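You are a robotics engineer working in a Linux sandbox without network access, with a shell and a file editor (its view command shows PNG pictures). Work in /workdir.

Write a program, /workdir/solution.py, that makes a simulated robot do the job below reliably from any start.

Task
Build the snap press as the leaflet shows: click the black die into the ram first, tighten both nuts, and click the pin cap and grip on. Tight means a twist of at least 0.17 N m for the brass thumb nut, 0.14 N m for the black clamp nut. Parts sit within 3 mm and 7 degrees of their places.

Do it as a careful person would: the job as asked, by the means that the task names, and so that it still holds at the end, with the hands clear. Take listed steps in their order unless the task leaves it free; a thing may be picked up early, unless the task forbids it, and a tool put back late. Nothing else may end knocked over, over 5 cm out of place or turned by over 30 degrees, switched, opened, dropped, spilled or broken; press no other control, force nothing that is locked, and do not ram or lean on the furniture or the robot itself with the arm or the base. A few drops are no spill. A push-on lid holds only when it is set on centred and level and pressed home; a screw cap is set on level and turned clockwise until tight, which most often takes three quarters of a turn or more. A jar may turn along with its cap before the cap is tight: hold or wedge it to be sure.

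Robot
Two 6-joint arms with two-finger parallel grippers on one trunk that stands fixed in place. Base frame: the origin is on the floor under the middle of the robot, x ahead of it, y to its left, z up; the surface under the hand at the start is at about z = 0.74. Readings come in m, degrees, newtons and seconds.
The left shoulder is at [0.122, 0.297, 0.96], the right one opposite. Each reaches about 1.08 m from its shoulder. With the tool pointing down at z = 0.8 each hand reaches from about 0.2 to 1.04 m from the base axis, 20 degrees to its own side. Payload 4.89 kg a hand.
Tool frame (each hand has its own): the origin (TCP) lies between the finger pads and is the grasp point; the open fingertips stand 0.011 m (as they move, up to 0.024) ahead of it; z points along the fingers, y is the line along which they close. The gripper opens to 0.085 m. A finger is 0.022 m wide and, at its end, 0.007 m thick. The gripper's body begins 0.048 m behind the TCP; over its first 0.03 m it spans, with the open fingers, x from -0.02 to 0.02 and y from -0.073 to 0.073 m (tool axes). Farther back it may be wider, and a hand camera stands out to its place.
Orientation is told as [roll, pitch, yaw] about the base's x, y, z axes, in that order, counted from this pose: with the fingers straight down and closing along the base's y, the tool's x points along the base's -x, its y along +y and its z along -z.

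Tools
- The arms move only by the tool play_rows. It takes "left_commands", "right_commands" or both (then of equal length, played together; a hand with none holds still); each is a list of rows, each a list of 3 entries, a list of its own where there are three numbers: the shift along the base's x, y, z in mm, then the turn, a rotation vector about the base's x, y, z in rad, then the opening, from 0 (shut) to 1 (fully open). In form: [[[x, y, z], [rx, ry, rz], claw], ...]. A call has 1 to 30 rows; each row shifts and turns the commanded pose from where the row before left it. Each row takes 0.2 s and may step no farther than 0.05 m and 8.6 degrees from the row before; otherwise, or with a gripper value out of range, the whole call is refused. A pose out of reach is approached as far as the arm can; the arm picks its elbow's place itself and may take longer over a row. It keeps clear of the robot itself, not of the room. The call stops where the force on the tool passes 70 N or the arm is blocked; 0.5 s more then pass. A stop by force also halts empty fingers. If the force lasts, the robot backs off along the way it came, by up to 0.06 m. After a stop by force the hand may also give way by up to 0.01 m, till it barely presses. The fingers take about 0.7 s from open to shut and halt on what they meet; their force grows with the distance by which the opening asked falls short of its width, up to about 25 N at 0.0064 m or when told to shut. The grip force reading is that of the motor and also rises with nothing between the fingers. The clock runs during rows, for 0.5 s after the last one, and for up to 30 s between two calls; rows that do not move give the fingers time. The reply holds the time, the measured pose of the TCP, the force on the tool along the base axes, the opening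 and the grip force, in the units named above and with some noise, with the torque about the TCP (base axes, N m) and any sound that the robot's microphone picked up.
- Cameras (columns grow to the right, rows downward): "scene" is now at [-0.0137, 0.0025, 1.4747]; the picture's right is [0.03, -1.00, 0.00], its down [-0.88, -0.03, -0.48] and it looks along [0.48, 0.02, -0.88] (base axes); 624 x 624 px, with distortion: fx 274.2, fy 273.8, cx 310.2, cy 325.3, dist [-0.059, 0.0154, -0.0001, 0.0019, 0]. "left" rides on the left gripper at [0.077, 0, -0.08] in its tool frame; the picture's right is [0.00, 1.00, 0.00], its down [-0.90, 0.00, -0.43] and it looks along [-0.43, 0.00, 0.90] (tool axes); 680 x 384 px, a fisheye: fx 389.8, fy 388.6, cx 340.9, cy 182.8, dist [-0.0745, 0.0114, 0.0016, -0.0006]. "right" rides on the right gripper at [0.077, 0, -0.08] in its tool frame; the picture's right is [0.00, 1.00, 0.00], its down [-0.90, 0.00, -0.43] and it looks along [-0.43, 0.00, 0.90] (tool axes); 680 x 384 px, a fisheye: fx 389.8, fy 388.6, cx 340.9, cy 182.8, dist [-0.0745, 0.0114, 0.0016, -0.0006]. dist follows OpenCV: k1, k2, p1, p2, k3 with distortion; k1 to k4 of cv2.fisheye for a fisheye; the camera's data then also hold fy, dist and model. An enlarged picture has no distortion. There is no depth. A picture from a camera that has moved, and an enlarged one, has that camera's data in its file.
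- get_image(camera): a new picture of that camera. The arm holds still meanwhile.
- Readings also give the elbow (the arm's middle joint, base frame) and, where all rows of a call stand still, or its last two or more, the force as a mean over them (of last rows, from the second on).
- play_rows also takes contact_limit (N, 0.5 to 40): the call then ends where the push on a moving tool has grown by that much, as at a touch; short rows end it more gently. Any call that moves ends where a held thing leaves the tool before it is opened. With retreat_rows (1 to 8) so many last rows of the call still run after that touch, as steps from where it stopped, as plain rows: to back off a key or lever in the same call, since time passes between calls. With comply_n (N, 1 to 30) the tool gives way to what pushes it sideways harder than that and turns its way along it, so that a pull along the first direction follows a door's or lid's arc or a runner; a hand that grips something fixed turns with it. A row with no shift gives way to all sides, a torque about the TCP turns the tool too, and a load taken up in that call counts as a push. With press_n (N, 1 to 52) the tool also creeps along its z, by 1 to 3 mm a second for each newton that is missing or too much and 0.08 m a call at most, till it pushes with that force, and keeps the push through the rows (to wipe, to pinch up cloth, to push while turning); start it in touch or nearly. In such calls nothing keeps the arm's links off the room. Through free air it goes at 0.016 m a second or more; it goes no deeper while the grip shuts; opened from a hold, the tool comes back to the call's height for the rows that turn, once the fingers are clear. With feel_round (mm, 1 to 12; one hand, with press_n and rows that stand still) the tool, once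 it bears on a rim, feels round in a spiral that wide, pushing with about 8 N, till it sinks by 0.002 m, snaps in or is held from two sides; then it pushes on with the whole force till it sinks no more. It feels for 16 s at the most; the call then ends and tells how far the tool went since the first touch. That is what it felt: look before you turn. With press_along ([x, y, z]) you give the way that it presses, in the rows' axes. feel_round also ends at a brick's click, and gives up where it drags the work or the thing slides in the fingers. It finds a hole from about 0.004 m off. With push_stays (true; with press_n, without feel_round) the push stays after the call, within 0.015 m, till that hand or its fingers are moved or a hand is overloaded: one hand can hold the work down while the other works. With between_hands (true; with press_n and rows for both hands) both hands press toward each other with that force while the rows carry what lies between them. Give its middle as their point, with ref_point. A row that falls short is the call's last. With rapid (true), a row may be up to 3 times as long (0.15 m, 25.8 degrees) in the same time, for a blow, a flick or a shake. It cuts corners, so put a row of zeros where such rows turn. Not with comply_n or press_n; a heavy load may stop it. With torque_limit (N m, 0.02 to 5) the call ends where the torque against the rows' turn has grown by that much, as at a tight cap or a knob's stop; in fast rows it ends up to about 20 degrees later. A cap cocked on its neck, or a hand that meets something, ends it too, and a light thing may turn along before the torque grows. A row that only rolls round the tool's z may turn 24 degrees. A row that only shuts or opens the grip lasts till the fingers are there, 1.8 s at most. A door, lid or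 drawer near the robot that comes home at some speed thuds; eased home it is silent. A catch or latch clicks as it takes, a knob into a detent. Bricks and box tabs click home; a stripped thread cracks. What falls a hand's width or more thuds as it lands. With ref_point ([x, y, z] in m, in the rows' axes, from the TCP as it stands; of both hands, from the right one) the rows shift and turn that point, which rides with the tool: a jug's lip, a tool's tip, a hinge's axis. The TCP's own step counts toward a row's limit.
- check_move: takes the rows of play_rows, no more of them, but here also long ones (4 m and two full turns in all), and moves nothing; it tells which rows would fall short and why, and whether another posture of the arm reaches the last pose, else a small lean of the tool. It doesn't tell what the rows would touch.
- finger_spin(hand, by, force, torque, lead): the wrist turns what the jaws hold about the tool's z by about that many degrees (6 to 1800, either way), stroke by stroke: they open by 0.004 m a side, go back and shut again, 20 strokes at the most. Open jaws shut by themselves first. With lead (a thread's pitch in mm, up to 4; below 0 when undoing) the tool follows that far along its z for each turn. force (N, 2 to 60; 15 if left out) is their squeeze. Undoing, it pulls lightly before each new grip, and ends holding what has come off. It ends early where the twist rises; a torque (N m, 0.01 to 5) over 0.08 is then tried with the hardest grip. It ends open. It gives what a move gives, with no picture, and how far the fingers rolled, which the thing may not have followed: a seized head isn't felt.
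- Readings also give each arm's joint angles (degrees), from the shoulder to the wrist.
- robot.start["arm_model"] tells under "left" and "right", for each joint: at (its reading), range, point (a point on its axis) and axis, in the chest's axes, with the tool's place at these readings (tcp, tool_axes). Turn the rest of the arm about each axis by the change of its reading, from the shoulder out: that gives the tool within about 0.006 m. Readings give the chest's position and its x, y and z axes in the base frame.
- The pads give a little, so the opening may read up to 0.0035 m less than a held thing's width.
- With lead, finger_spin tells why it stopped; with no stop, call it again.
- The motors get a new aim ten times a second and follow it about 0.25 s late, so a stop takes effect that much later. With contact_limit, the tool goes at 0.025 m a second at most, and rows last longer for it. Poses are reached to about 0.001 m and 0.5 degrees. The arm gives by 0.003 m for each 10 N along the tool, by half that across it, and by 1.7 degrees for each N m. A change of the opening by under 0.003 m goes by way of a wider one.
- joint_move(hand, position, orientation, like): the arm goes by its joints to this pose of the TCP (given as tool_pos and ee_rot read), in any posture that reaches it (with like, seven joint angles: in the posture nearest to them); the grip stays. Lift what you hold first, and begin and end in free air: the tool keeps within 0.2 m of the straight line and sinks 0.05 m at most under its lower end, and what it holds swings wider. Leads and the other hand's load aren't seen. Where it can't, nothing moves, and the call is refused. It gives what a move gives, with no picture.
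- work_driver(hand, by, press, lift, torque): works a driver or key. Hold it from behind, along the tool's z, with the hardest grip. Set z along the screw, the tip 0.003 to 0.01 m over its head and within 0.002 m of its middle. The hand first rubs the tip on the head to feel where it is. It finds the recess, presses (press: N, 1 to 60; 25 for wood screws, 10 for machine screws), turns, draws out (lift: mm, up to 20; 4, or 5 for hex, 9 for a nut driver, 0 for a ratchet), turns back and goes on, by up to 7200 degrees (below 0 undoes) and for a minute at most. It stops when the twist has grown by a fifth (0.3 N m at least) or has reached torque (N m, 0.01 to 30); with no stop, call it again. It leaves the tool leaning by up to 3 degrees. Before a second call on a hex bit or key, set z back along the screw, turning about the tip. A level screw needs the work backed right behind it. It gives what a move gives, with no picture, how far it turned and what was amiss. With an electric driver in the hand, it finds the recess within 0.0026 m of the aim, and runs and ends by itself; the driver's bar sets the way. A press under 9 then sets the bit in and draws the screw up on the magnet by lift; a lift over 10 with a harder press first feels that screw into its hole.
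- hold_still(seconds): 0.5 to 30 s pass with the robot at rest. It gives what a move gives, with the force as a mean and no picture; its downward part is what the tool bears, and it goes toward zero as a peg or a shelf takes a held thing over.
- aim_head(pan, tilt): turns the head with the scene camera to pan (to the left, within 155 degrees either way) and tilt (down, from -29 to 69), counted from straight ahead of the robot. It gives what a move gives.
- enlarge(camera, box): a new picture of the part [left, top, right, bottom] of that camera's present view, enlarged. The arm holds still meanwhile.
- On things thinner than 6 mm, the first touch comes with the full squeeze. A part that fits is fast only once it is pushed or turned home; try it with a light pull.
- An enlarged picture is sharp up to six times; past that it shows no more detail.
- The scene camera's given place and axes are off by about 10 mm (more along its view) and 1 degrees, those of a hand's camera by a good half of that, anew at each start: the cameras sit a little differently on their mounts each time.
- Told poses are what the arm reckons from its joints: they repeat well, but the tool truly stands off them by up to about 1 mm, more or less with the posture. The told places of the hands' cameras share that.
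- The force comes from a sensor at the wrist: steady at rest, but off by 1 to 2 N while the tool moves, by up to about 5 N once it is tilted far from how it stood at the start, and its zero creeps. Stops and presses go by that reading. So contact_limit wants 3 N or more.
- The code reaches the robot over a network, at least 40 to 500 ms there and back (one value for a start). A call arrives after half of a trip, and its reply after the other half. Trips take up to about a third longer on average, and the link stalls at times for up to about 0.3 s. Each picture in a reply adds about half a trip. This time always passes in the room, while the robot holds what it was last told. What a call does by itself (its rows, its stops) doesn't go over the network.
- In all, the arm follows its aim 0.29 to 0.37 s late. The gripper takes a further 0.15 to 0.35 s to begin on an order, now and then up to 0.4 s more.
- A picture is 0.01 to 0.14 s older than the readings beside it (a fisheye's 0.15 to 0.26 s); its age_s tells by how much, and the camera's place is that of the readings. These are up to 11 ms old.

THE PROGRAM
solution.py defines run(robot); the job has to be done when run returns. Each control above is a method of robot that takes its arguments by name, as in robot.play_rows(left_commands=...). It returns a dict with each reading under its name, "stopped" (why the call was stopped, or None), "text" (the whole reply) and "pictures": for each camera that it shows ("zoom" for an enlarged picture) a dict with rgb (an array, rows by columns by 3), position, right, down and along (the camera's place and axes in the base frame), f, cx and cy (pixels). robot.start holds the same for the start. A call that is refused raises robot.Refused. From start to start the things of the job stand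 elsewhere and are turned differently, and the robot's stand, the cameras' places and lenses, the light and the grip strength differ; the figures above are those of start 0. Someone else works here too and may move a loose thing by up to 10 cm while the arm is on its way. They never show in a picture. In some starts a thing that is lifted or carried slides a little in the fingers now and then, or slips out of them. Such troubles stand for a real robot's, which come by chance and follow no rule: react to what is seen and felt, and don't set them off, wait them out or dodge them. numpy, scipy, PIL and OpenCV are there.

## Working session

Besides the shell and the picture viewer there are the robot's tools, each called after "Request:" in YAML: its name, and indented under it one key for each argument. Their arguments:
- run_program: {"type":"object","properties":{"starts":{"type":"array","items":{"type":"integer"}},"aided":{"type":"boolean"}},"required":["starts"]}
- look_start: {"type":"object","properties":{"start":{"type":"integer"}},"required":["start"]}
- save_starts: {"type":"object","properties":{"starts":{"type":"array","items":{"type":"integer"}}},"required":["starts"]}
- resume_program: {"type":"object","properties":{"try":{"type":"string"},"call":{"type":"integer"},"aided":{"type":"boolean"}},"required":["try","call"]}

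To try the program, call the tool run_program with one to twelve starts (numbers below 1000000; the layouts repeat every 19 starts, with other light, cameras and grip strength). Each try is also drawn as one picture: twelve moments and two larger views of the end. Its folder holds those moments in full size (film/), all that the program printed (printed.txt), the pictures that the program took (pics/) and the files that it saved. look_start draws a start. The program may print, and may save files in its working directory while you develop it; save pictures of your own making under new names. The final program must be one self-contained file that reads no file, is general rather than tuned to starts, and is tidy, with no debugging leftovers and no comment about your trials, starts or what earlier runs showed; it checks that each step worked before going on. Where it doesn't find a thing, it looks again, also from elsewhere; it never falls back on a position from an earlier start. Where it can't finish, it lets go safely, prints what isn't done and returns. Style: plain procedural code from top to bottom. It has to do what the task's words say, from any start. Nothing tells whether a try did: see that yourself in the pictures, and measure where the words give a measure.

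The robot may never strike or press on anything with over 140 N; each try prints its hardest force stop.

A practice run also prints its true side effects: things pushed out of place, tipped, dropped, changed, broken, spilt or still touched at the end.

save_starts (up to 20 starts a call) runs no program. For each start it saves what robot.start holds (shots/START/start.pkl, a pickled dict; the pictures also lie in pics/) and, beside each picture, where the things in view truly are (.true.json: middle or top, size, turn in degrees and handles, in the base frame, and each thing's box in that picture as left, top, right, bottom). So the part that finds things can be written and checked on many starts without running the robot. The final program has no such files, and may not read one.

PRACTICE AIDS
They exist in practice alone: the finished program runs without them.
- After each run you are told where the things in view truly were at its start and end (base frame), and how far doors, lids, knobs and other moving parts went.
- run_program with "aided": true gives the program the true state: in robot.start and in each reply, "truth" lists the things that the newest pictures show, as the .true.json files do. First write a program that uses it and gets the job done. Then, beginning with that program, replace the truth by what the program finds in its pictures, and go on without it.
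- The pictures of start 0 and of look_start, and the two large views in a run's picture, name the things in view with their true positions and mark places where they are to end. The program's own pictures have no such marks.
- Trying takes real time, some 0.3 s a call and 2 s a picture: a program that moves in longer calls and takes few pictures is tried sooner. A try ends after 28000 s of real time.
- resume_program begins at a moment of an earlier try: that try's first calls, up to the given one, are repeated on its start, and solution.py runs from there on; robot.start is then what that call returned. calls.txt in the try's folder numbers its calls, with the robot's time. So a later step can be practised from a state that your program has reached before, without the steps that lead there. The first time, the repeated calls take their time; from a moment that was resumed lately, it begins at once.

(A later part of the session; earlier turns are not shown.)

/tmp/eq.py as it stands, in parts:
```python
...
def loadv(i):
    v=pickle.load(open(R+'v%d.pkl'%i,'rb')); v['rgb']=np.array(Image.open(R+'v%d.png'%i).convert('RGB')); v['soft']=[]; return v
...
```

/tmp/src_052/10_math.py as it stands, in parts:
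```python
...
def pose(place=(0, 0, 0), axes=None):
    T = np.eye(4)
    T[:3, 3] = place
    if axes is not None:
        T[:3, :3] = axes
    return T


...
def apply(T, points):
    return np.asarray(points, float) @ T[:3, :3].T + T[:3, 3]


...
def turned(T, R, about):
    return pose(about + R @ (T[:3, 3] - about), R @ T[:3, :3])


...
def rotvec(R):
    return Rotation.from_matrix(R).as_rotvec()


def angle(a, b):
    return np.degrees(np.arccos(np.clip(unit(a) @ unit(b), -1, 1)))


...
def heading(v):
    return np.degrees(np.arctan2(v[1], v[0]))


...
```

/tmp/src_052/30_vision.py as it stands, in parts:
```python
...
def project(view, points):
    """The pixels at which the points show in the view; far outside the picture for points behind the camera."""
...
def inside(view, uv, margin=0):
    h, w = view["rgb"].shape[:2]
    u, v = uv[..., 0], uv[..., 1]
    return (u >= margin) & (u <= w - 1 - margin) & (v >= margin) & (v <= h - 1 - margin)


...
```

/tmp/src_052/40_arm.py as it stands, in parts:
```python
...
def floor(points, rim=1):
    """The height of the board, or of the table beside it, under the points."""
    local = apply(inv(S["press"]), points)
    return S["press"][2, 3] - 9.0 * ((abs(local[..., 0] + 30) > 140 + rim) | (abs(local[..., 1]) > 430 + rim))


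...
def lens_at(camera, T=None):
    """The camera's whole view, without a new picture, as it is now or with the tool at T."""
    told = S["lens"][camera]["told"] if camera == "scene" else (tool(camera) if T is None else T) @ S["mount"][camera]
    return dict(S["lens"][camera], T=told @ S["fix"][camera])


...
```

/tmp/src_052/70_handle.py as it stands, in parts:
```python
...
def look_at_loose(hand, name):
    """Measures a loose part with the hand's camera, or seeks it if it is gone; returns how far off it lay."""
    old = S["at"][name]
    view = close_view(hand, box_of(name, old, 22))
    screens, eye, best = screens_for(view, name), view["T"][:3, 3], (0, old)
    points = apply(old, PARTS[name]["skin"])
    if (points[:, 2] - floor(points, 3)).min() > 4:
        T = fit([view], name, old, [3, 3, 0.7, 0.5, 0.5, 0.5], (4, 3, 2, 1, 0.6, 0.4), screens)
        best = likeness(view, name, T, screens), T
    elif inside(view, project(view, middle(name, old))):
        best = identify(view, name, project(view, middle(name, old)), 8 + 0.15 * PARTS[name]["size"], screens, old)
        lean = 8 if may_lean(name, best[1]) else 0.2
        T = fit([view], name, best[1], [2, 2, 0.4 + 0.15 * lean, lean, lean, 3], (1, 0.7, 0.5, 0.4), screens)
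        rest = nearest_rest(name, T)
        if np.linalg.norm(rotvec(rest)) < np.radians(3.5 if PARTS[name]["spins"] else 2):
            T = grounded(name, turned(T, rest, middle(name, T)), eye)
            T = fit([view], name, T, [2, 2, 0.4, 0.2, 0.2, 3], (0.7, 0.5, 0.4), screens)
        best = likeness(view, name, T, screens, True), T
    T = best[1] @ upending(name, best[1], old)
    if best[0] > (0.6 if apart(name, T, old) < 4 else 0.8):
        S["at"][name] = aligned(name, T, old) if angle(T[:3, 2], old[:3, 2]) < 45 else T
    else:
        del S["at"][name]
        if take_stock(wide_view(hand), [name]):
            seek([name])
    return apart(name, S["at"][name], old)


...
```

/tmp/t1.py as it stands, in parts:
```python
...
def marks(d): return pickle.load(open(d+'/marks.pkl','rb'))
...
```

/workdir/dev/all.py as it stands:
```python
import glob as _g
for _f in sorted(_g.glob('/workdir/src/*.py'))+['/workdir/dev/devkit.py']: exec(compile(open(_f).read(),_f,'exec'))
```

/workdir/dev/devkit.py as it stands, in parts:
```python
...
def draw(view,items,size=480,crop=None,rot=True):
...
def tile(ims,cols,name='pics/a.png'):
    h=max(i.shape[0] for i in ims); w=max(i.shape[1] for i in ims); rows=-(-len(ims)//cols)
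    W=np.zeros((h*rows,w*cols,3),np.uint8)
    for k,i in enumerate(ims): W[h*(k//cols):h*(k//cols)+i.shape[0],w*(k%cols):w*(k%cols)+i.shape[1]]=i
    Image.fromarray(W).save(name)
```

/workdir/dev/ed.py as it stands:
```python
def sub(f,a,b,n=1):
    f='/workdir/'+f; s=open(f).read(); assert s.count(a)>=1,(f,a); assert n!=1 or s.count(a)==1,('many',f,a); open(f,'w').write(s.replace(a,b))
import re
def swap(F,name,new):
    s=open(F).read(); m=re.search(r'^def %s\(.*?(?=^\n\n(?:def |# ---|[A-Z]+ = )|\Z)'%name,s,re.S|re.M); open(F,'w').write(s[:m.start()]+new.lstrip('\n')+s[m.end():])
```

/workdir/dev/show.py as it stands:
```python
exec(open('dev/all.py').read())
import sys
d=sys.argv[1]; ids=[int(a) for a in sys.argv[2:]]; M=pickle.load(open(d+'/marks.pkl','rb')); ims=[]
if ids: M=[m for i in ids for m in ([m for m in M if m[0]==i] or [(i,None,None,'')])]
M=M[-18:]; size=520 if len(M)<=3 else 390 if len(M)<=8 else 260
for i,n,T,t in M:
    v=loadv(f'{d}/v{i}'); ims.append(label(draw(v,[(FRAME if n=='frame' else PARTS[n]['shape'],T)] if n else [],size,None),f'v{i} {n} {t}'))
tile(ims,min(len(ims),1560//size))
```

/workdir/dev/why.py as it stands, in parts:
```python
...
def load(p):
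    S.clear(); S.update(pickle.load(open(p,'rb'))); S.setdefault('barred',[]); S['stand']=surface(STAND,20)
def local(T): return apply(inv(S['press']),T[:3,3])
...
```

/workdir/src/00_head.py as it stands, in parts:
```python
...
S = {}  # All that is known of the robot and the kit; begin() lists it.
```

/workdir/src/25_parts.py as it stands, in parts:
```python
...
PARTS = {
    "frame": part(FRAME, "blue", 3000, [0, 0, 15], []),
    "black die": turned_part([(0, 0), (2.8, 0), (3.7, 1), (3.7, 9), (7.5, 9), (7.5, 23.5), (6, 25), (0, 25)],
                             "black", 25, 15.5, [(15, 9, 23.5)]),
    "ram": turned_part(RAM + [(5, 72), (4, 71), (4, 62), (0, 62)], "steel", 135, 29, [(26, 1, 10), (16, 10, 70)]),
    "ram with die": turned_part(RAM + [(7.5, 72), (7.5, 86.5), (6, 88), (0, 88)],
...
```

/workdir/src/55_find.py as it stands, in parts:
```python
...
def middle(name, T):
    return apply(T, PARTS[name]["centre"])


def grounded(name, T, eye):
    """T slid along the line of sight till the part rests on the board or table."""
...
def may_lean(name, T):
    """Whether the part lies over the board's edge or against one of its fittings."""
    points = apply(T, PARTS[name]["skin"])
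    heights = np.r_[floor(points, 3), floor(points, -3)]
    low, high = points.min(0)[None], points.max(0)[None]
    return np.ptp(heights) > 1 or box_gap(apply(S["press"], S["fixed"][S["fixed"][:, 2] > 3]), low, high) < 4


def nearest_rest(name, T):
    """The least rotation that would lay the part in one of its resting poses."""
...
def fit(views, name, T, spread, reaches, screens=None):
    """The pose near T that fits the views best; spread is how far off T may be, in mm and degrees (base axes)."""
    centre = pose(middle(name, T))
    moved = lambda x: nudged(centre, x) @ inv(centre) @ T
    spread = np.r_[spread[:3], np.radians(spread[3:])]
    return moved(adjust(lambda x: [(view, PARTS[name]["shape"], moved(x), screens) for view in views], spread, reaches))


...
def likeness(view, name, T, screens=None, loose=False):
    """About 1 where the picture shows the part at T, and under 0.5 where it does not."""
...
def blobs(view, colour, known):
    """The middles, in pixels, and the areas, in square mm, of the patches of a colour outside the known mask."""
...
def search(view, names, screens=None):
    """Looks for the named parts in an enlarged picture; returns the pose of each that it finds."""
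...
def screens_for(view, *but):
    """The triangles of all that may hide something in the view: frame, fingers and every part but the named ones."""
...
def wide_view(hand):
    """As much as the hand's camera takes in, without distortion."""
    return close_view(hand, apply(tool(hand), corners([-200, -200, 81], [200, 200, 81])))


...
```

```bash
cd /workdir && grep -n "v2[89]\|v3[0-3]" runs/052_start217/log.txt | cut -c1-200; sed -n 1,25p runs/052_start217/log.txt | cut -c1-200; python3 dev/show.py runs/052_start217 29 30 31; ls runs/052_start217 | head -60
```

```text
8:  [74 139s] loose black die v28 l 1.14 moved 0.5 [-0.02  0.13  0.01] at [-143.96   -1.21    7.52] tilt 90.0
9:  [80 146s] in hand black die v29 l 1.19 mid [-5.8   0.3  19.23] d [ 0.41  0.3  -0.03] [-0.01 -0.36  0.02] op 14.3 Fz -0.3 tool [-0.75  0.03  0.22]
11:  [84 154s] in hand black die v30 l 1.23 mid [-5.79  0.34 19.23] d [ 0.01  0.04 -0.01] [0.04 0.11 0.11] op 14.7 Fz 2.2 tool [-0.27 -0.54  0.38]
12:  [86 154s] loose ram v32 l 1.02 moved 1304.4 [-530.52 1134.4   -26.58] at [-685.7  1217.2     4.83] tilt 94.8
24:  [90 167s] in hand black die v33 l 1.17 mid [-5.88  0.35 19.2 ] d [-0.09  0.01 -0.02] [ 0.04 -0.09  0.15] op 14.3 Fz -0.0 tool [-0.37  0.32 -0.08]
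  [48 83s] == 0 find the kit True
  [48 83s] plan black die ('left', 0, 0, 'last') 13.9s
  [52 104s] loose black die v17 l 1.03 moved 0.2 [-0.21 -0.08 -0.02] at [-159.24   37.81   -0.02] tilt 0.0
  [60 112s] SEEK ['black die']
  [71 122s] sought {'black die': ([-144.0, -1.0, 7.0], 90)}
  [71 122s] loose black die v27 l 0.00 moved 73.9 [ 20.17 -53.87  -7.98] at [-143.52   -1.2     7.5 ] tilt 90.0
  [71 122s] plan black die ('right', 0, 90, 'last') 7.8s
  [74 139s] loose black die v28 l 1.14 moved 0.5 [-0.02  0.13  0.01] at [-143.96   -1.21    7.52] tilt 90.0
  [80 146s] in hand black die v29 l 1.19 mid [-5.8   0.3  19.23] d [ 0.41  0.3  -0.03] [-0.01 -0.36  0.02] op 14.3 Fz -0.3 tool [-0.75  0.03  0.22]
  [80 146s] vantage black die [0. 0. 0.] tool z [-0.47  0.88  0.01] x [ 0.01 -0.01  1.  ]
  [84 154s] in hand black die v30 l 1.23 mid [-5.79  0.34 19.23] d [ 0.01  0.04 -0.01] [0.04 0.11 0.11] op 14.7 Fz 2.2 tool [-0.27 -0.54  0.38]
  [86 154s] loose ram v32 l 1.02 moved 1304.4 [-530.52 1134.4   -26.58] at [-685.7  1217.2     4.83] tilt 94.8
TROUBLE 86 RuntimeError the ram no longer stands ready for the die
Traceback (most recent call last):
  File "solution.py", line 2437, in attempt
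    try: action(); return True
         ~~~~~~^^
  File "solution.py", line 2122, in click_die
    hand = install("black die", click_in)
  File "solution.py", line 1940, in install
    raise RuntimeError("the ram no longer stands ready for the die")
RuntimeError: the ram no longer stands ready for the die
  [86 154s] ASIDE black die
  [90 167s] in hand black die v33 l 1.17 mid [-5.88  0.35 19.2 ] d [-0.09  0.01 -0.02] [ 0.04 -0.09  0.15] op 14.3 Fz -0.0 tool [-0.37  0.32 -0.08]
  [101 183s] loose black die v34 l 1.08 moved 0.6 [-0.28  0.49  0.01] at [  74.73 -375.      7.53] tilt 90.0
calls.txt
film
film.png
log.txt
marks.pkl
pics
printed.txt
solution.py
step0.state
step1.state
trouble110.state
trouble113.state
trouble118.state
trouble124.state
trouble130.state
trouble86.state
v1.pkl
v1.png
v10.pkl
v10.png
v11.pkl
v11.png
v12.pkl
v12.png
v13.pkl
v13.png
v14.pkl
v14.png
v15.pkl
v15.png
v16.pkl
v16.png
v17.pkl
v17.png
v18.pkl
v18.png
v19.pkl
v19.png
v2.pkl
v2.png
v20.pkl
v20.png
v21.pkl
v21.png
v22.pkl
v22.png
v23.pkl
v23.png
v24.pkl
v24.png
v25.pkl
v25.png
v26.pkl
v26.png
v27.pkl
v27.png
v28.pkl
v28.png
v29.pkl
v29.png
```

```bash
cd /workdir && cat > /tmp/p2.py <<'EOF'
exec(open('/workdir/dev/ed.py').read())
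sub('src/70_handle.py','''    screens, eye, best = screens_for(view, name), view["T"][:3, 3], (0, old)
    points = apply(old, PARTS[name]["skin"])
    if (points[:, 2] - floor(points, 3)).min() > 4:
        T = fit([view], name, old, [3, 3, 0.7, 0.5, 0.5, 0.5], (4, 3, 2, 1, 0.6, 0.4), screens)
        best = likeness(view, name, T, screens), T
    elif inside(view, project(view, middle(name, old))):
''','''    screens, eye, points = screens_for(view, name), view["T"][:3, 3], apply(old, PARTS[name]["skin"])
    if (points[:, 2] - floor(points, 3)).min() > 4 or not inside(view, project(view, middle(name, old))):
        T = fit([view], name, old, [3, 3, 0.7, 0.5, 0.5, 0.5], (4, 3, 2, 1, 0.6, 0.4), screens)
        seen = support(view, PARTS[name]["shape"], T, screens, 0.5)
        best = max(likeness(view, name, T, screens), seen.mean() * (len(seen) > 25)), T
    else:
''')
EOF
python3 /tmp/p2.py && cat > /tmp/r1.py <<'EOF'
exec(open('/workdir/dev/why.py').read())
d='/workdir/runs/052_start217'; load(d+'/trouble86.state'); s0=pickle.load(open(d+'/step0.state','rb')); old=s0['at']['ram']; S['at']['ram']=old
v=loadv(d+'/v31'); close_view=lambda *a:v
_s=support
def support(*a):
    r=_s(*a); print('support',len(r),r.mean()); return r
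take_stock=lambda *a:print('STOCK')
print(local(old)); print(look_at_loose('right','ram'),local(S['at']['ram']))
tile([draw(v,[(PARTS['ram']['shape'],S['at']['ram'])],600,None),draw(v,[],600,None)],2)
print([ (n,len(blobs(loadv(d+'/v32'),'steel',np.zeros(loadv(d+'/v32')['rgb'].shape[:2],np.uint8)))) for n in 'a'])
S['at'].pop('ram'); v32=loadv(d+'/v32'); print(search(v32,['ram'],screens_for(v32,'ram')))
EOF
python3 /tmp/r1.py
```

```text
[-163.16  110.99    0.01]
support 157 0.8077995050026541
support 157 0.7775304806646842
0.870198154621203 [-163.76  110.37   -0.08]
[('a', 9)]
support 212 0.18234889806434249
support 290 0.24920677772147545
support 273 0.18403389367836323
support 280 0.10933949546832837
support 228 0.14852806907883603
support 78 0.19575206735838632
support 94 0.44698677794380576
support 66 0.3194660741877203
support 162 0.23549152125848727
support 154 0.1379067339133019
support 169 0.3836815567288072
support 4 0.41527689360465253
support 137 0.10982136910781923
support 122 0.28253945021937504
support 78 0.3909710321235269
support 113 0.36979779257143114
support 107 0.26178927838297894
support 94 0.3486911533375991
support 272 0.28140625128520186
support 174 0.7751533928870441
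support 123 0.2936782057234581
{'ram': array([[  1.  ,  -0.  ,  -0.  , 343.03],
       [  0.  ,   1.  ,  -0.  ,  17.03],
       [  0.  ,   0.  ,   1.  , 740.21],
       [  0.  ,   0.  ,   0.  ,   1.  ]])}
```

```bash
cd /workdir && cat >> /tmp/r1.py <<'EOF'
print(old[:3,3],S['press'][:3,3],v32['T'][:3,3],v32['T'][:3,2])
T=search(v32,['ram'],screens_for(v32,'ram'))['ram']
tile([draw(v,[(PARTS['ram']['shape'],old)],500,None),draw(v32,[(PARTS['ram']['shape'],T)],500,None),draw(v32,[(PARTS['ram']['shape'],old)],500,None)],3)
EOF
python3 /tmp/r1.py | grep -v support
```

```text
[-163.16  110.99    0.01]
0.870198154621203 [-163.76  110.37   -0.08]
[('a', 9)]
{'ram': array([[  1.  ,  -0.  ,  -0.  , 343.03],
       [  0.  ,   1.  ,  -0.  ,  17.03],
       [  0.  ,   0.  ,   1.  , 740.21],
       [  0.  ,   0.  ,   0.  ,   1.  ]])}
[374.52 -38.33 749.21] [ 537.21 -150.01  749.2 ] [ 421.15 -129.91  936.32] [-0.43  0.8  -0.42]
```

View /workdir/pics/a.png

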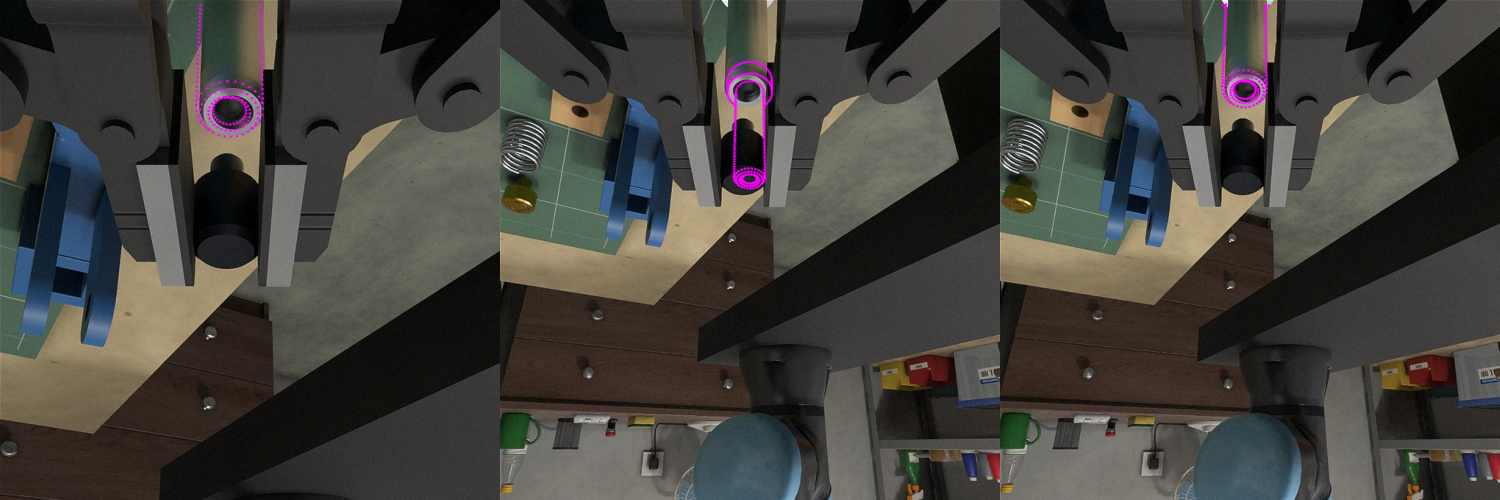

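```bash
cd /workdir && cat > /tmp/p3.py <<'EOF'
exec(open('/workdir/dev/ed.py').read())
sub('src/70_handle.py','''        if take_stock(wide_view(hand), [name]):
''','''        if angle(lens_at(hand)["T"][:3, 2], -Z) > 55 or take_stock(wide_view(hand), [name]):
''')
EOF
python3 /tmp/p3.py; cat > /tmp/l1.py <<'EOF'
exec(open('/workdir/dev/why.py').read())
import glob,os
out=[];n=0
for d in sorted(glob.glob('/workdir/runs/04[6-9]_*')+glob.glob('/workdir/runs/05*')):
    if not os.path.exists(d+'/marks.pkl') or not os.path.exists(d+'/step0.state'): continue
    load(d+'/step0.state'); M=pickle.load(open(d+'/marks.pkl','rb'))
    for k,(i,name,T,t) in enumerate(M):
        if not t.startswith('loose'): continue
        pts=apply(T,PARTS[name]['skin'])
        if (pts[:,2]-floor(pts,3)).min()>4: continue
        n+=1
        a=np.degrees(np.linalg.norm(rotvec(nearest_rest(name,T))))
        if a>1.5: print(d[-12:],i,name,t,'off rest %.1f'%a,'lean',may_lean(name,T),local(pose(middle(name,T))).round()); out.append((d,k))
print(n,len(out))
EOF
python3 /tmp/l1.py
```

```text
s/046_start0 28 edge guide loose 1.14 off rest 8.5 lean True [-189.  302.    1.]
s/046_start0 88 pin loose 0.88 off rest 4.6 lean False [-118. -150.   10.]
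s/046_start1 32 thumb nut loose 1.19 off rest 6.2 lean False [-205. -356.    2.]
s/046_start1 35 thumb nut loose 1.23 off rest 7.4 lean False [  6. 167.  11.]
s/046_start1 41 head loose 1.19 off rest 5.9 lean True [143. 313.  21.]
/046_start16 37 head loose 1.14 off rest 10.7 lean True [-15. 436.  22.]
/046_start16 74 lever loose 1.06 off rest 4.9 lean False [ -3. 280.   9.]
/046_start18 36 thumb nut loose 1.21 off rest 3.7 lean False [-233. -282.    2.]
/046_start18 39 thumb nut loose 1.21 off rest 4.7 lean False [ -23. -333.   11.]
/046_start18 51 clamp nut loose 1.01 off rest 36.7 lean True [  14. -442.    6.]
/046_start18 104 lever loose 0.92 off rest 3.4 lean False [  2. 278.  11.]
/046_start18 105 lever loose 1.08 off rest 2.8 lean False [  2. 277.  11.]
s/046_start2 27 edge guide loose 1.25 off rest 8.0 lean True [-196.  189.    1.]
s/046_start2 37 head loose 1.19 off rest 8.7 lean True [-87. 448.  21.]
s/046_start3 17 black die loose 1.32 off rest 6.9 lean False [-200.  -82.    7.]
s/046_start3 87 lever loose 1.08 off rest 2.5 lean False [ -3. 278.  10.]
s/046_start7 50 head loose 1.15 off rest 7.8 lean True [ 54. 457.  20.]
s/046_start7 51 head loose 1.19 off rest 7.6 lean True [ 54. 457.  19.]
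/047_start10 46 edge guide loose 1.04 off rest 8.4 lean True [-87. 447.   2.]
/047_start10 47 edge guide loose 1.11 off rest 8.4 lean True [-87. 447.   2.]
/047_start12 47 edge guide loose 1.24 off rest 6.2 lean True [-199.   41.    1.]
/047_start12 48 edge guide loose 1.24 off rest 6.1 lean True [-199.   41.    1.]
/047_start13 37 head loose 1.07 off rest 8.4 lean True [128. 322.  21.]
/047_start14 93 pin loose 0.90 off rest 5.2 lean False [-117. -139.   10.]
/047_start17 27 edge guide loose 1.24 off rest 11.2 lean True [-180.  148.    3.]
s/047_start4 45 edge guide loose 1.14 off rest 8.8 lean True [140. 316.   1.]
s/047_start4 46 edge guide loose 1.09 off rest 9.8 lean True [141. 316.   0.]
s/047_start4 57 head loose 0.82 off rest 3.9 lean True [-88. 453.  21.]
s/047_start4 58 head loose 0.82 off rest 3.3 lean True [-88. 454.  20.]
s/047_start4 59 head loose 0.82 off rest 3.6 lean True [-88. 453.  20.]
s/047_start4 60 head loose 0.82 off rest 3.4 lean True [-88. 453.  20.]
s/047_start4 61 head loose 0.80 off rest 3.2 lean True [-88. 454.  20.]
s/047_start4 62 head loose 0.81 off rest 3.4 lean True [-88. 454.  20.]
s/047_start4 63 head loose 0.86 off rest 3.5 lean True [-88. 453.  19.]
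s/047_start4 64 head loose 0.81 off rest 3.1 lean True [-88. 454.  20.]
s/047_start4 65 head loose 0.82 off rest 3.9 lean True [-88. 453.  20.]
s/047_start4 66 head loose 0.81 off rest 3.6 lean True [-88. 454.  20.]
s/047_start4 67 head loose 0.83 off rest 4.2 lean True [-88. 453.  21.]
s/047_start4 68 head loose 0.80 off rest 3.4 lean True [-88. 454.  20.]
s/047_start4 69 head loose 0.83 off rest 3.7 lean True [-88. 453.  20.]
s/047_start4 70 head loose 0.82 off rest 3.7 lean True [-88. 454.  20.]
s/047_start4 71 head loose 0.83 off rest 3.6 lean True [-88. 453.  20.]
s/047_start4 72 head loose 0.81 off rest 3.2 lean True [-88. 453.  20.]
s/047_start4 73 head loose 0.83 off rest 4.1 lean True [-87. 453.  20.]
s/047_start4 74 head loose 0.81 off rest 3.4 lean True [-88. 454.  20.]
s/047_start4 75 head loose 0.82 off rest 3.3 lean True [-88. 454.  20.]
s/047_start4 76 head loose 0.80 off rest 3.3 lean True [-88. 454.  20.]
s/047_start4 77 head loose 0.82 off rest 3.1 lean True [-88. 454.  20.]
s/047_start4 78 head loose 0.81 off rest 2.9 lean True [-88. 454.  20.]
s/047_start4 116 lever loose 0.96 off rest 4.8 lean False [ 11. 169.  13.]
s/047_start5 29 black die loose 1.11 off rest 38.0 lean True [-95.  31.  14.]
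s/047_start5 70 head loose 1.15 off rest 6.2 lean True [-198.   90.   21.]
s/047_start8 88 lever loose 0.96 off rest 3.1 lean True [-95. 338.   8.]
s/047_start8 89 lever loose 1.16 off rest 2.2 lean True [-96. 339.  10.]
s/047_start9 40 edge guide loose 1.17 off rest 8.2 lean True [-192.  382.    2.]
048_start114 28 edge guide loose 0.84 off rest 10.7 lean True [-213.  319.   10.]
048_start115 36 thumb nut loose 1.20 off rest 6.0 lean False [-204. -355.    2.]
048_start115 38 thumb nut loose 1.22 off rest 5.7 lean False [-203. -350.    2.]
048_start115 41 thumb nut loose 1.24 off rest 7.4 lean False [  6. 168.  11.]
048_start115 47 head loose 1.22 off rest 5.9 lean True [141. 315.  20.]
048_start116 27 edge guide loose 1.24 off rest 7.9 lean True [-194.  191.    1.]
048_start116 37 head loose 1.17 off rest 8.7 lean True [-85. 449.  21.]
048_start117 17 black die loose 1.28 off rest 7.5 lean False [-200.  -81.    7.]
048_start121 50 head loose 1.08 off rest 7.8 lean True [ 56. 457.  19.]
048_start121 51 head loose 1.16 off rest 7.6 lean True [ 56. 456.  19.]
048_start130 39 head loose 1.18 off rest 10.3 lean True [-14. 437.  23.]
048_start132 45 clamp nut loose 1.05 off rest 35.9 lean True [  14. -443.    7.]
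048_start132 46 clamp nut loose 1.06 off rest 36.5 lean True [  14. -443.    6.]
/048_start24 37 head loose 1.19 off rest 6.0 lean True [-198.   91.   21.]
051_start209 27 edge guide loose 1.15 off rest 7.7 lean True [-190.  302.    1.]
051_start219 31 edge guide loose 1.09 off rest 8.6 lean True [-88. 446.   2.]
051_start221 34 edge guide loose 1.22 off rest 5.8 lean True [-199.   42.    1.]
051_start221 35 edge guide loose 1.23 off rest 5.5 lean True [-199.   43.    1.]
051_start222 40 head loose 1.19 off rest 8.1 lean True [130. 320.  20.]
051_start226 27 edge guide loose 1.25 off rest 11.4 lean True [-179.  150.    3.]
051_start226 28 edge guide loose 1.21 off rest 11.3 lean True [-179.  150.    3.]
051_start226 44 clamp nut loose 0.90 off rest 3.6 lean False [-112. -286.   10.]
052_start209 27 edge guide loose 1.21 off rest 7.1 lean True [-188.  302.    0.]
052_start209 28 edge guide loose 1.12 off rest 9.1 lean True [-189.  302.    1.]
052_start209 87 pin loose 0.83 off rest 6.5 lean False [-117. -149.   10.]
052_start213 28 edge guide loose 1.07 off rest 10.1 lean True [138. 318.  -1.]
052_start213 39 head loose 1.19 off rest 9.0 lean True [-93. 451.  20.]
052_start213 98 ram with die loose 0.79 off rest 18.3 lean False [-79.  90.  39.]
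052_start213 99 ram with die loose 0.83 off rest 19.1 lean False [-70.  97.  39.]
052_start213 100 ram with die loose 0.88 off rest 16.5 lean False [-78.  84.  39.]
052_start213 101 ram with die loose 1.03 off rest 17.5 lean False [-70.  89.  39.]
052_start213 111 ram with die loose 0.00 off rest 39.4 lean False [-98.  82.  43.]
052_start213 112 ram with die loose 0.81 off rest 41.4 lean False [-108.   87.   36.]
052_start213 116 ram with die loose 0.77 off rest 17.9 lean False [-79.  94.  39.]
052_start213 117 ram with die loose 0.89 off rest 21.6 lean False [-70.  94.  39.]
052_start213 118 ram with die loose 0.89 off rest 18.5 lean False [-81.  87.  39.]
052_start213 119 ram with die loose 1.01 off rest 14.3 lean False [-70.  93.  39.]
052_start213 121 ram with die loose 0.81 off rest 28.0 lean True [-117.   79.   26.]
052_start213 125 ram with die loose 0.99 off rest 36.0 lean False [-64.  97.  37.]
052_start213 126 ram with die loose 0.85 off rest 21.6 lean True [-71.  81.  39.]
052_start213 128 ram with die loose 0.91 off rest 41.0 lean True [-69.  92.  36.]
052_start213 129 ram with die loose 0.83 off rest 13.0 lean False [-80.  90.  39.]
052_start213 130 ram with die loose 0.89 off rest 19.2 lean False [-67.  95.  39.]
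052_start213 132 ram with die loose 0.80 off rest 31.8 lean False [-114.   84.   28.]
052_start213 134 ram with die loose 0.99 off rest 20.9 lean False [-89.  87.  39.]
052_start213 136 ram with die loose 1.02 off rest 22.5 lean False [-65.  89.  39.]
052_start213 146 ram with die loose 0.00 off rest 32.3 lean False [-106.   82.   46.]
052_start213 147 ram with die loose 0.83 off rest 41.6 lean False [-102.   85.   36.]
052_start213 157 ram with die loose 0.00 off rest 37.0 lean False [-101.   84.   44.]
052_start213 158 ram with die loose 0.86 off rest 44.2 lean False [-104.   85.   35.]
052_start213 161 ram with die loose 0.99 off rest 35.0 lean False [-63.  97.  37.]
052_start213 163 ram with die loose 0.82 off rest 42.2 lean True [-63.  91.  41.]
052_start213 164 ram with die loose 0.91 off rest 16.2 lean False [-73.  92.  39.]
052_start213 174 ram with die loose 0.00 off rest 37.1 lean False [-100.   84.   44.]
052_start213 175 ram with die loose 0.85 off rest 44.2 lean False [-104.   84.   35.]
052_start213 179 ram with die loose 0.80 off rest 19.3 lean False [-79.  94.  39.]
052_start213 180 ram with die loose 0.88 off rest 19.0 lean False [-67.  96.  39.]
052_start213 190 ram with die loose 0.00 off rest 37.0 lean False [-100.   82.   44.]
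052_start213 191 ram with die loose 0.83 off rest 43.8 lean False [-104.   85.   35.]
052_start213 194 ram with die loose 0.80 off rest 40.3 lean False [-64.  98.  36.]
052_start213 204 ram with die loose 0.00 off rest 39.5 lean False [-98.  83.  43.]
052_start213 205 ram with die loose 0.88 off rest 44.1 lean False [-104.   86.   35.]
052_start213 208 ram with die loose 0.97 off rest 36.5 lean False [-64.  98.  37.]
052_start218 40 edge guide loose 1.21 off rest 7.9 lean True [-192.  382.    2.]
052_start218 43 edge guide loose 1.08 off rest 2.1 lean False [ 28. 300.   4.]
052_start221 27 edge guide loose 1.23 off rest 5.7 lean True [-199.   42.    1.]
052_start221 28 edge guide loose 1.24 off rest 5.5 lean True [-199.   42.    1.]
052_start221 52 spring loose 1.18 off rest 5.4 lean True [-28. 427.  14.]
052_start223 88 lever loose 1.04 off rest 3.6 lean False [ -0. 279.   6.]
052_start223 97 pin loose 0.92 off rest 5.2 lean False [-118. -140.   10.]
052_start305 33 thumb nut loose 1.21 off rest 3.7 lean False [-207. -355.    2.]
052_start305 36 thumb nut loose 1.25 off rest 5.9 lean False [  7. 166.  11.]
052_start305 42 head loose 1.18 off rest 5.9 lean True [143. 314.  20.]
052_start306 28 edge guide loose 1.26 off rest 8.0 lean True [-196.  189.    0.]
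052_start306 38 head loose 1.22 off rest 8.5 lean True [-87. 448.  22.]
052_start309 44 head loose 1.15 off rest 6.0 lean True [-198.   91.   21.]
1016 131
```

```bash
cd /workdir && cat > /tmp/l2.py <<'EOF'
exec(open('/workdir/dev/why.py').read())
ims=[]
_fl=fit_loose
def fit_loose(*a):
    r=_fl(*a); print('    fit',round(angle(a[2][:3,2],Z)),round(heading(a[2][:3,2])),a[3],'->',round(r[0],2),round(angle(r[1][:3,2],Z),1),round(heading(r[1][:3,2])),local(r[1])); return r
for d,i in (('046_start0',88),('047_start14',93),('052_start209',87),('052_start223',97)):
    d='/workdir/runs/'+d; load(d+'/step10.state'); M=pickle.load(open(d+'/marks.pkl','rb'))
    k=[j for j,m in enumerate(M) if m[0]==i][0]; old=[m for m in M[:k] if m[1]=='pin'][-1][2]
    v=loadv(f'{d}/v{i}'); close_view=lambda *a:v; S['at']['pin']=old; h=v['camera']; S['reading'][h+'_opening']=0.046
    print(d,'old',local(old),angle(old[:3,2],Z),'ray',angle(old[:3,2],middle('pin',old)-v['T'][:3,3]))
    print('  ',look_at_loose(h,'pin'),local(S['at']['pin']),angle(S['at']['pin'][:3,2],Z))
    T=S['at']['pin']; R=grounded('pin',turned(T,nearest_rest('pin',T),middle('pin',T)),v['T'][:3,3]); sc=screens_for(v,'pin')
    R=fit([v],'pin',R,[2,2,.4,.2,.2,3],(1,.7,.5,.4),sc); print('   rest',likeness(v,'pin',R,sc,True),likeness(v,'pin',T,sc,True),local(R))
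    ims+=[draw(v,[(PARTS['pin']['shape'],U)] if U is not None else [],500,None) for U in (None,T,R)]
tile(ims[6:],3)
EOF
python3 /tmp/l2.py
```

```text
/workdir/runs/046_start0 old [-155.2  -148.52    3.49] 80.27817843416152 ray 100.00211963260165
    fit 80 0 0.2 -> 0.8 80.3 2 [-155.12 -151.31    3.46]
    fit 180 0 0.2 -> 0.71 179.9 -130 [-109.65 -148.14   54.01]
    fit 80 96 0.2 -> 0.59 80.3 95 [-108.6  -198.19    3.46]
    fit 80 -96 0.2 -> 0.63 80.2 -95 [-108.49 -101.86    3.43]
    fit 0 180 0.2 -> 0.55 0.0 -97 [-115.06 -149.83    0.  ]
    fit 80 0 0.2 -> 0.8 80.3 2 [-155.12 -151.31    3.46]
    fit 80 0 7 -> 0.85 84.9 2 [-156.25 -151.32    6.58]
   4.349676859161613 [-156.26 -151.36    6.56] 84.89570867102857
   rest 0.803245816537312 0.8846942364155003 [-155.11 -151.31    3.46]
/workdir/runs/047_start14 old [-154.29 -136.9     3.53] 80.30328665940871 ray 100.13619274758858
    fit 80 0 0.2 -> 0.82 80.3 2 [-153.98 -140.08    3.47]
    fit 0 180 0.2 -> 0.58 0.0 -70 [-108.83 -135.85    0.  ]
    fit 180 0 0.2 -> 0.6 179.9 149 [-108.34 -138.63   54.01]
    fit 80 -96 0.2 -> 0.69 80.3 -90 [-107.82  -95.34    3.45]
    fit 80 24 0.2 -> 0.62 80.3 9 [-153.07 -145.87    3.44]
    fit 80 0 0.2 -> 0.82 80.3 2 [-153.99 -140.11    3.48]
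    fit 80 0 7 -> 0.87 85.5 2 [-155.25 -139.91    6.99]
   4.8110166700541654 [-155.25 -140.05    7.  ] 85.51725652578259
   rest 0.7073105175776715 0.9017452913599353 [-155.15 -140.17    3.44]
/workdir/runs/052_start209 old [-154.39 -148.26    3.59] 80.27663774103742 ray 101.2544162447516
    fit 80 0 0.2 -> 0.76 80.3 1 [-154.03 -148.98    3.44]
    fit 0 180 0.2 -> 0.56 0.0 -93 [-108.34 -146.27    0.  ]
    fit 80 -96 0.2 -> 0.61 80.3 -95 [-107.68 -102.27    3.45]
    fit 180 0 0.2 -> 0.63 180.0 -78 [-109.07 -146.88   54.  ]
    fit 80 96 0.2 -> 0.45 80.3 93 [-108.22 -198.59    3.44]
    fit 80 2 0.2 -> 0.77 80.3 3 [-153.9  -151.06    3.44]
    fit 80 2 7 -> 0.78 86.7 3 [-155.49 -150.96    7.82]
   5.179186163738206 [-155.5  -150.95    7.81] 86.73876483801733
   rest 0.6411680428317358 0.8303033458136659 [-155.09 -150.94    3.45]
/workdir/runs/052_start223 old [-154.56 -138.      3.49] 80.274890605222 ray 100.00901308438422
    fit 80 0 0.2 -> 0.84 80.3 2 [-154.7  -140.5     3.46]
    fit 180 0 0.2 -> 0.69 180.0 -144 [-109.17 -139.05   54.  ]
    fit 0 180 0.2 -> 0.61 0.0 18 [-109.8  -138.27    0.  ]
    fit 80 96 0.2 -> 0.67 80.3 95 [-107.96 -185.32    3.44]
    fit 80 -96 0.2 -> 0.6 80.3 -90 [-108.6   -97.89    3.45]
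    fit 80 -1 0.2 -> 0.83 80.3 2 [-154.7  -140.51    3.46]
    fit 80 -1 7 -> 0.88 85.5 2 [-155.96 -140.43    6.98]
   4.566865829846483 [-155.98 -140.47    6.99] 85.49595070783954
   rest 0.7400113212520841 0.9171972443010048 [-155.9  -140.51    3.45]
```

View /workdir/pics/a.png

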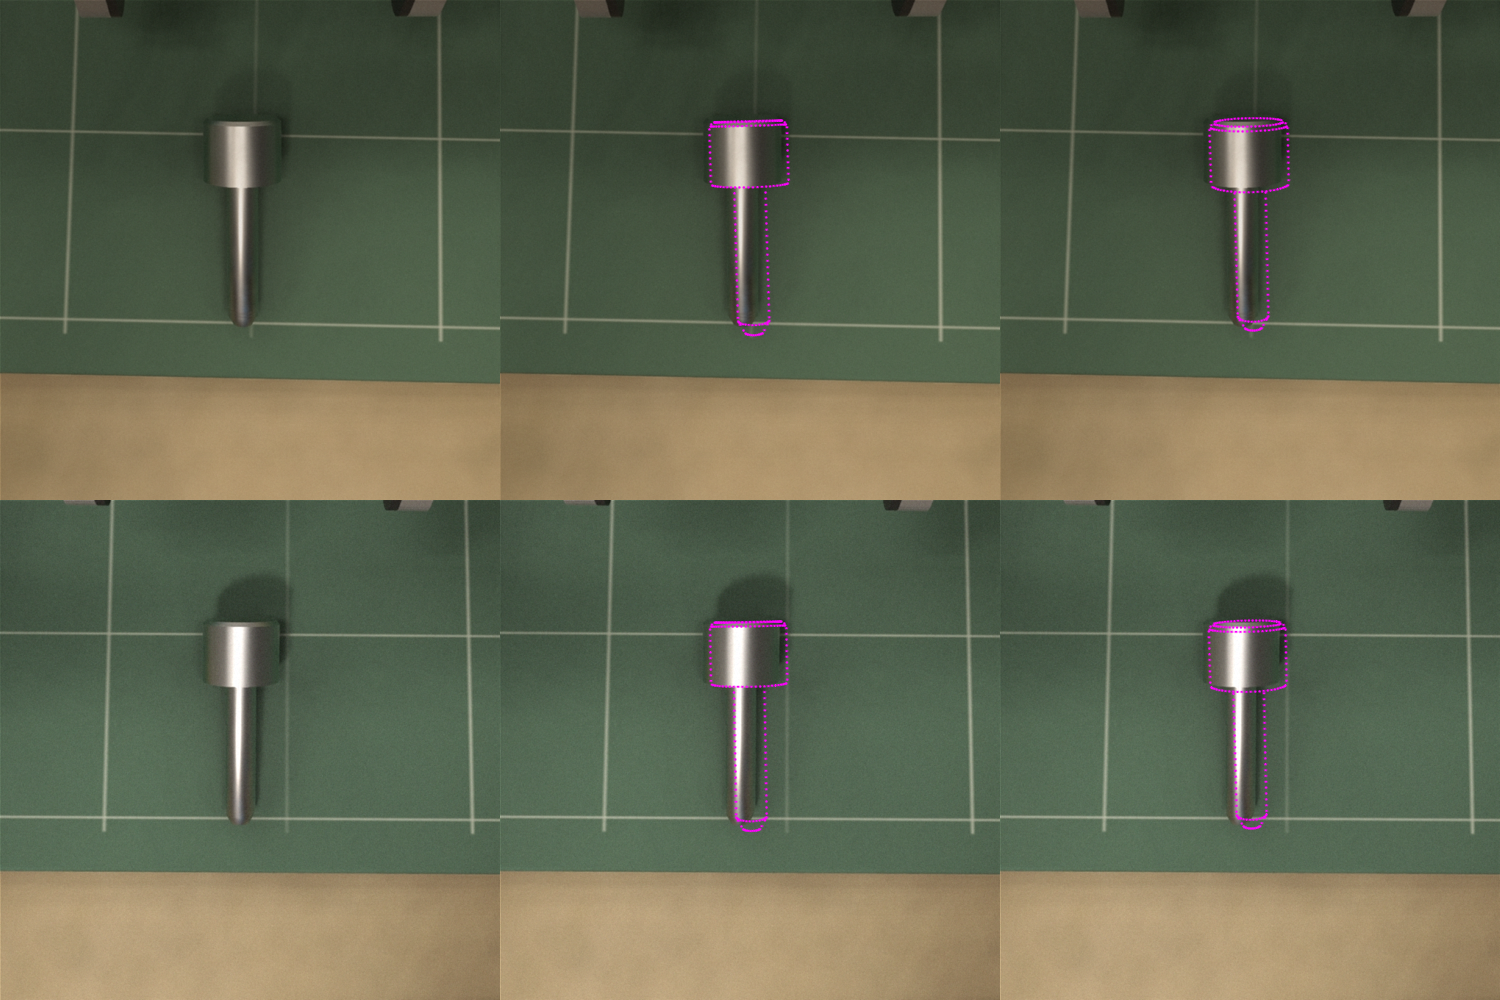

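```bash
cd /workdir && for f in runs/04[6-8]*/log.txt runs/052*/log.txt; do grep -B1 "slid ram with die" $f | grep push | sed "s|^|${f:5:12} |" | cut -c1-140; done
```

```text
046_start0/l   [422 975s] push short 0.1 calls 4 aside [-0.02  0.42 -0.  ] load [-0.2   0.32  4.27]
046_start1/l   [437 1063s] push short 2.2 calls 4 aside [-2.1   0.23 -0.04] load [-0.47  1.49  6.25]
046_start1/l   [469 1159s] push short 1.0 calls 7 aside [ 0.05 -0.46  0.  ] load [-0.67  0.24  6.49]
046_start11/   [414 924s] push short -0.1 calls 4 aside [-2.19  0.66 -0.04] load [ 3.33 -0.06  4.1 ]
046_start16/   [401 920s] push short 0.0 calls 4 aside [-0.38  0.28 -0.01] load [-0.37 -0.2   4.11]
046_start18/   [924 1716s] push short 0.1 calls 7 aside [-0.42 -0.17 -0.01] load [-0.23 -0.18  6.67]
046_start2/l   [395 942s] push short -0.4 calls 4 aside [0.05 0.27 0.  ] load [-0.92  0.12  2.5 ]
046_start3/l   [442 992s] push short -0.4 calls 4 aside [0.17 0.22 0.  ] load [0.26 0.54 3.95]
046_start6/l   [477 1121s] push short -0.3 calls 4 aside [ 0.47 -0.02  0.01] load [-0.06  0.24  3.84]
046_start7/l   [481 1173s] push short -0.4 calls 4 aside [-0.05  0.31 -0.  ] load [-0.25  0.04  3.69]
047_start10/   [484 1163s] push short -0.3 calls 7 aside [-0.16 -0.13 -0.  ] load [0.24 0.7  6.46]
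047_start12/   [498 1084s] push short 0.6 calls 4 aside [-0.27 -0.03 -0.  ] load [-0.67  0.37  5.16]
047_start13/   [421 928s] push short -0.0 calls 4 aside [-0.25 -0.64 -0.  ] load [-0.69  0.23  3.98]
047_start14/   [438 1086s] push short 0.2 calls 7 aside [-0.41  0.01 -0.01] load [-0.42  0.24  6.25]
047_start15/   [438 1094s] push short -0.3 calls 4 aside [-0.19  0.43 -0.  ] load [0.21 1.23 2.26]
047_start17/   [418 912s] push short -0.4 calls 4 aside [-0.37 -0.02 -0.01] load [ 0.19 -0.17  3.69]
047_start4/l   [588 1201s] push short -0.5 calls 4 aside [0.44 0.31 0.01] load [-0.73 -0.05  3.56]
047_start5/l   [558 1279s] push short 0.2 calls 4 aside [-0.65  0.29 -0.01] load [0.6  0.57 4.11]
047_start8/l   [455 980s] push short -0.0 calls 4 aside [0.18 0.6  0.  ] load [0.17 0.15 3.34]
047_start9/l   [460 1108s] push short 0.6 calls 7 aside [-0.05  0.07 -0.  ] load [ 0.14 -0.6   6.29]
048_start115   [472 1022s] push short 0.1 calls 4 aside [-0.07  0.31 -0.  ] load [ 0.37 -0.05  3.47]
048_start116   [414 998s] push short -0.2 calls 4 aside [-0.26  0.67 -0.  ] load [-0.65 -0.14  3.76]
048_start117   [447 1019s] push short 0.4 calls 4 aside [-0.8   0.54 -0.01] load [-0.85  0.41  3.6 ]
048_start120   [456 1076s] push short 0.2 calls 4 aside [-0.27 -0.36 -0.  ] load [-0.24 -0.32  4.02]
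048_start121   [494 1102s] push short 0.3 calls 4 aside [-0.58 -0.1  -0.01] load [0.6  0.95 5.99]
048_start125   [420 1121s] push short 0.2 calls 4 aside [-0.45  0.   -0.01] load [0.72 0.06 3.56]
048_start130   [421 942s] push short 0.4 calls 4 aside [-0.63 -0.28 -0.01] load [-0.85 -0.8   3.71]
048_start132   [424 1062s] push short -0.4 calls 4 aside [ 0.18 -0.69  0.  ] load [-0.51  0.1   2.64]
048_start24/   [408 918s] push short -0.4 calls 4 aside [-0.4   0.48 -0.01] load [-0.18 -0.2   2.86]
052_start209   [450 993s] push short -0.1 calls 4 aside [-0.25  0.37 -0.  ] load [-0.05  0.03  3.53]
052_start213   [708 1346s] push short -1.1 calls 4 aside [-0.57  0.2  -0.01] load [-0.74  0.09  0.34]
052_start218   [492 1046s] push short -0.2 calls 4 aside [0.   0.32 0.  ] load [ 0.04 -0.28  2.67]
052_start221   [433 963s] push short -0.8 calls 4 aside [0.23 0.29 0.  ] load [-0.16  0.18  2.35]
052_start223   [464 1093s] push short 0.0 calls 4 aside [-0.32 -0.2  -0.01] load [-0.63  0.07  2.79]
052_start224   [449 1071s] push short -0.5 calls 4 aside [ 0.37 -0.07  0.01] load [-0.08  0.19  2.13]
052_start305   [453 976s] push short -0.7 calls 4 aside [0.29 0.11 0.  ] load [-0.23 -0.61  1.53]
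052_start306   [412 925s] push short -0.3 calls 4 aside [-0.08 -0.36 -0.  ] load [-0.38  0.1   3.08]
052_start309   [471 1091s] push short -0.1 calls 4 aside [-0.28 -0.2  -0.  ] load [0.   0.3  3.83]
```

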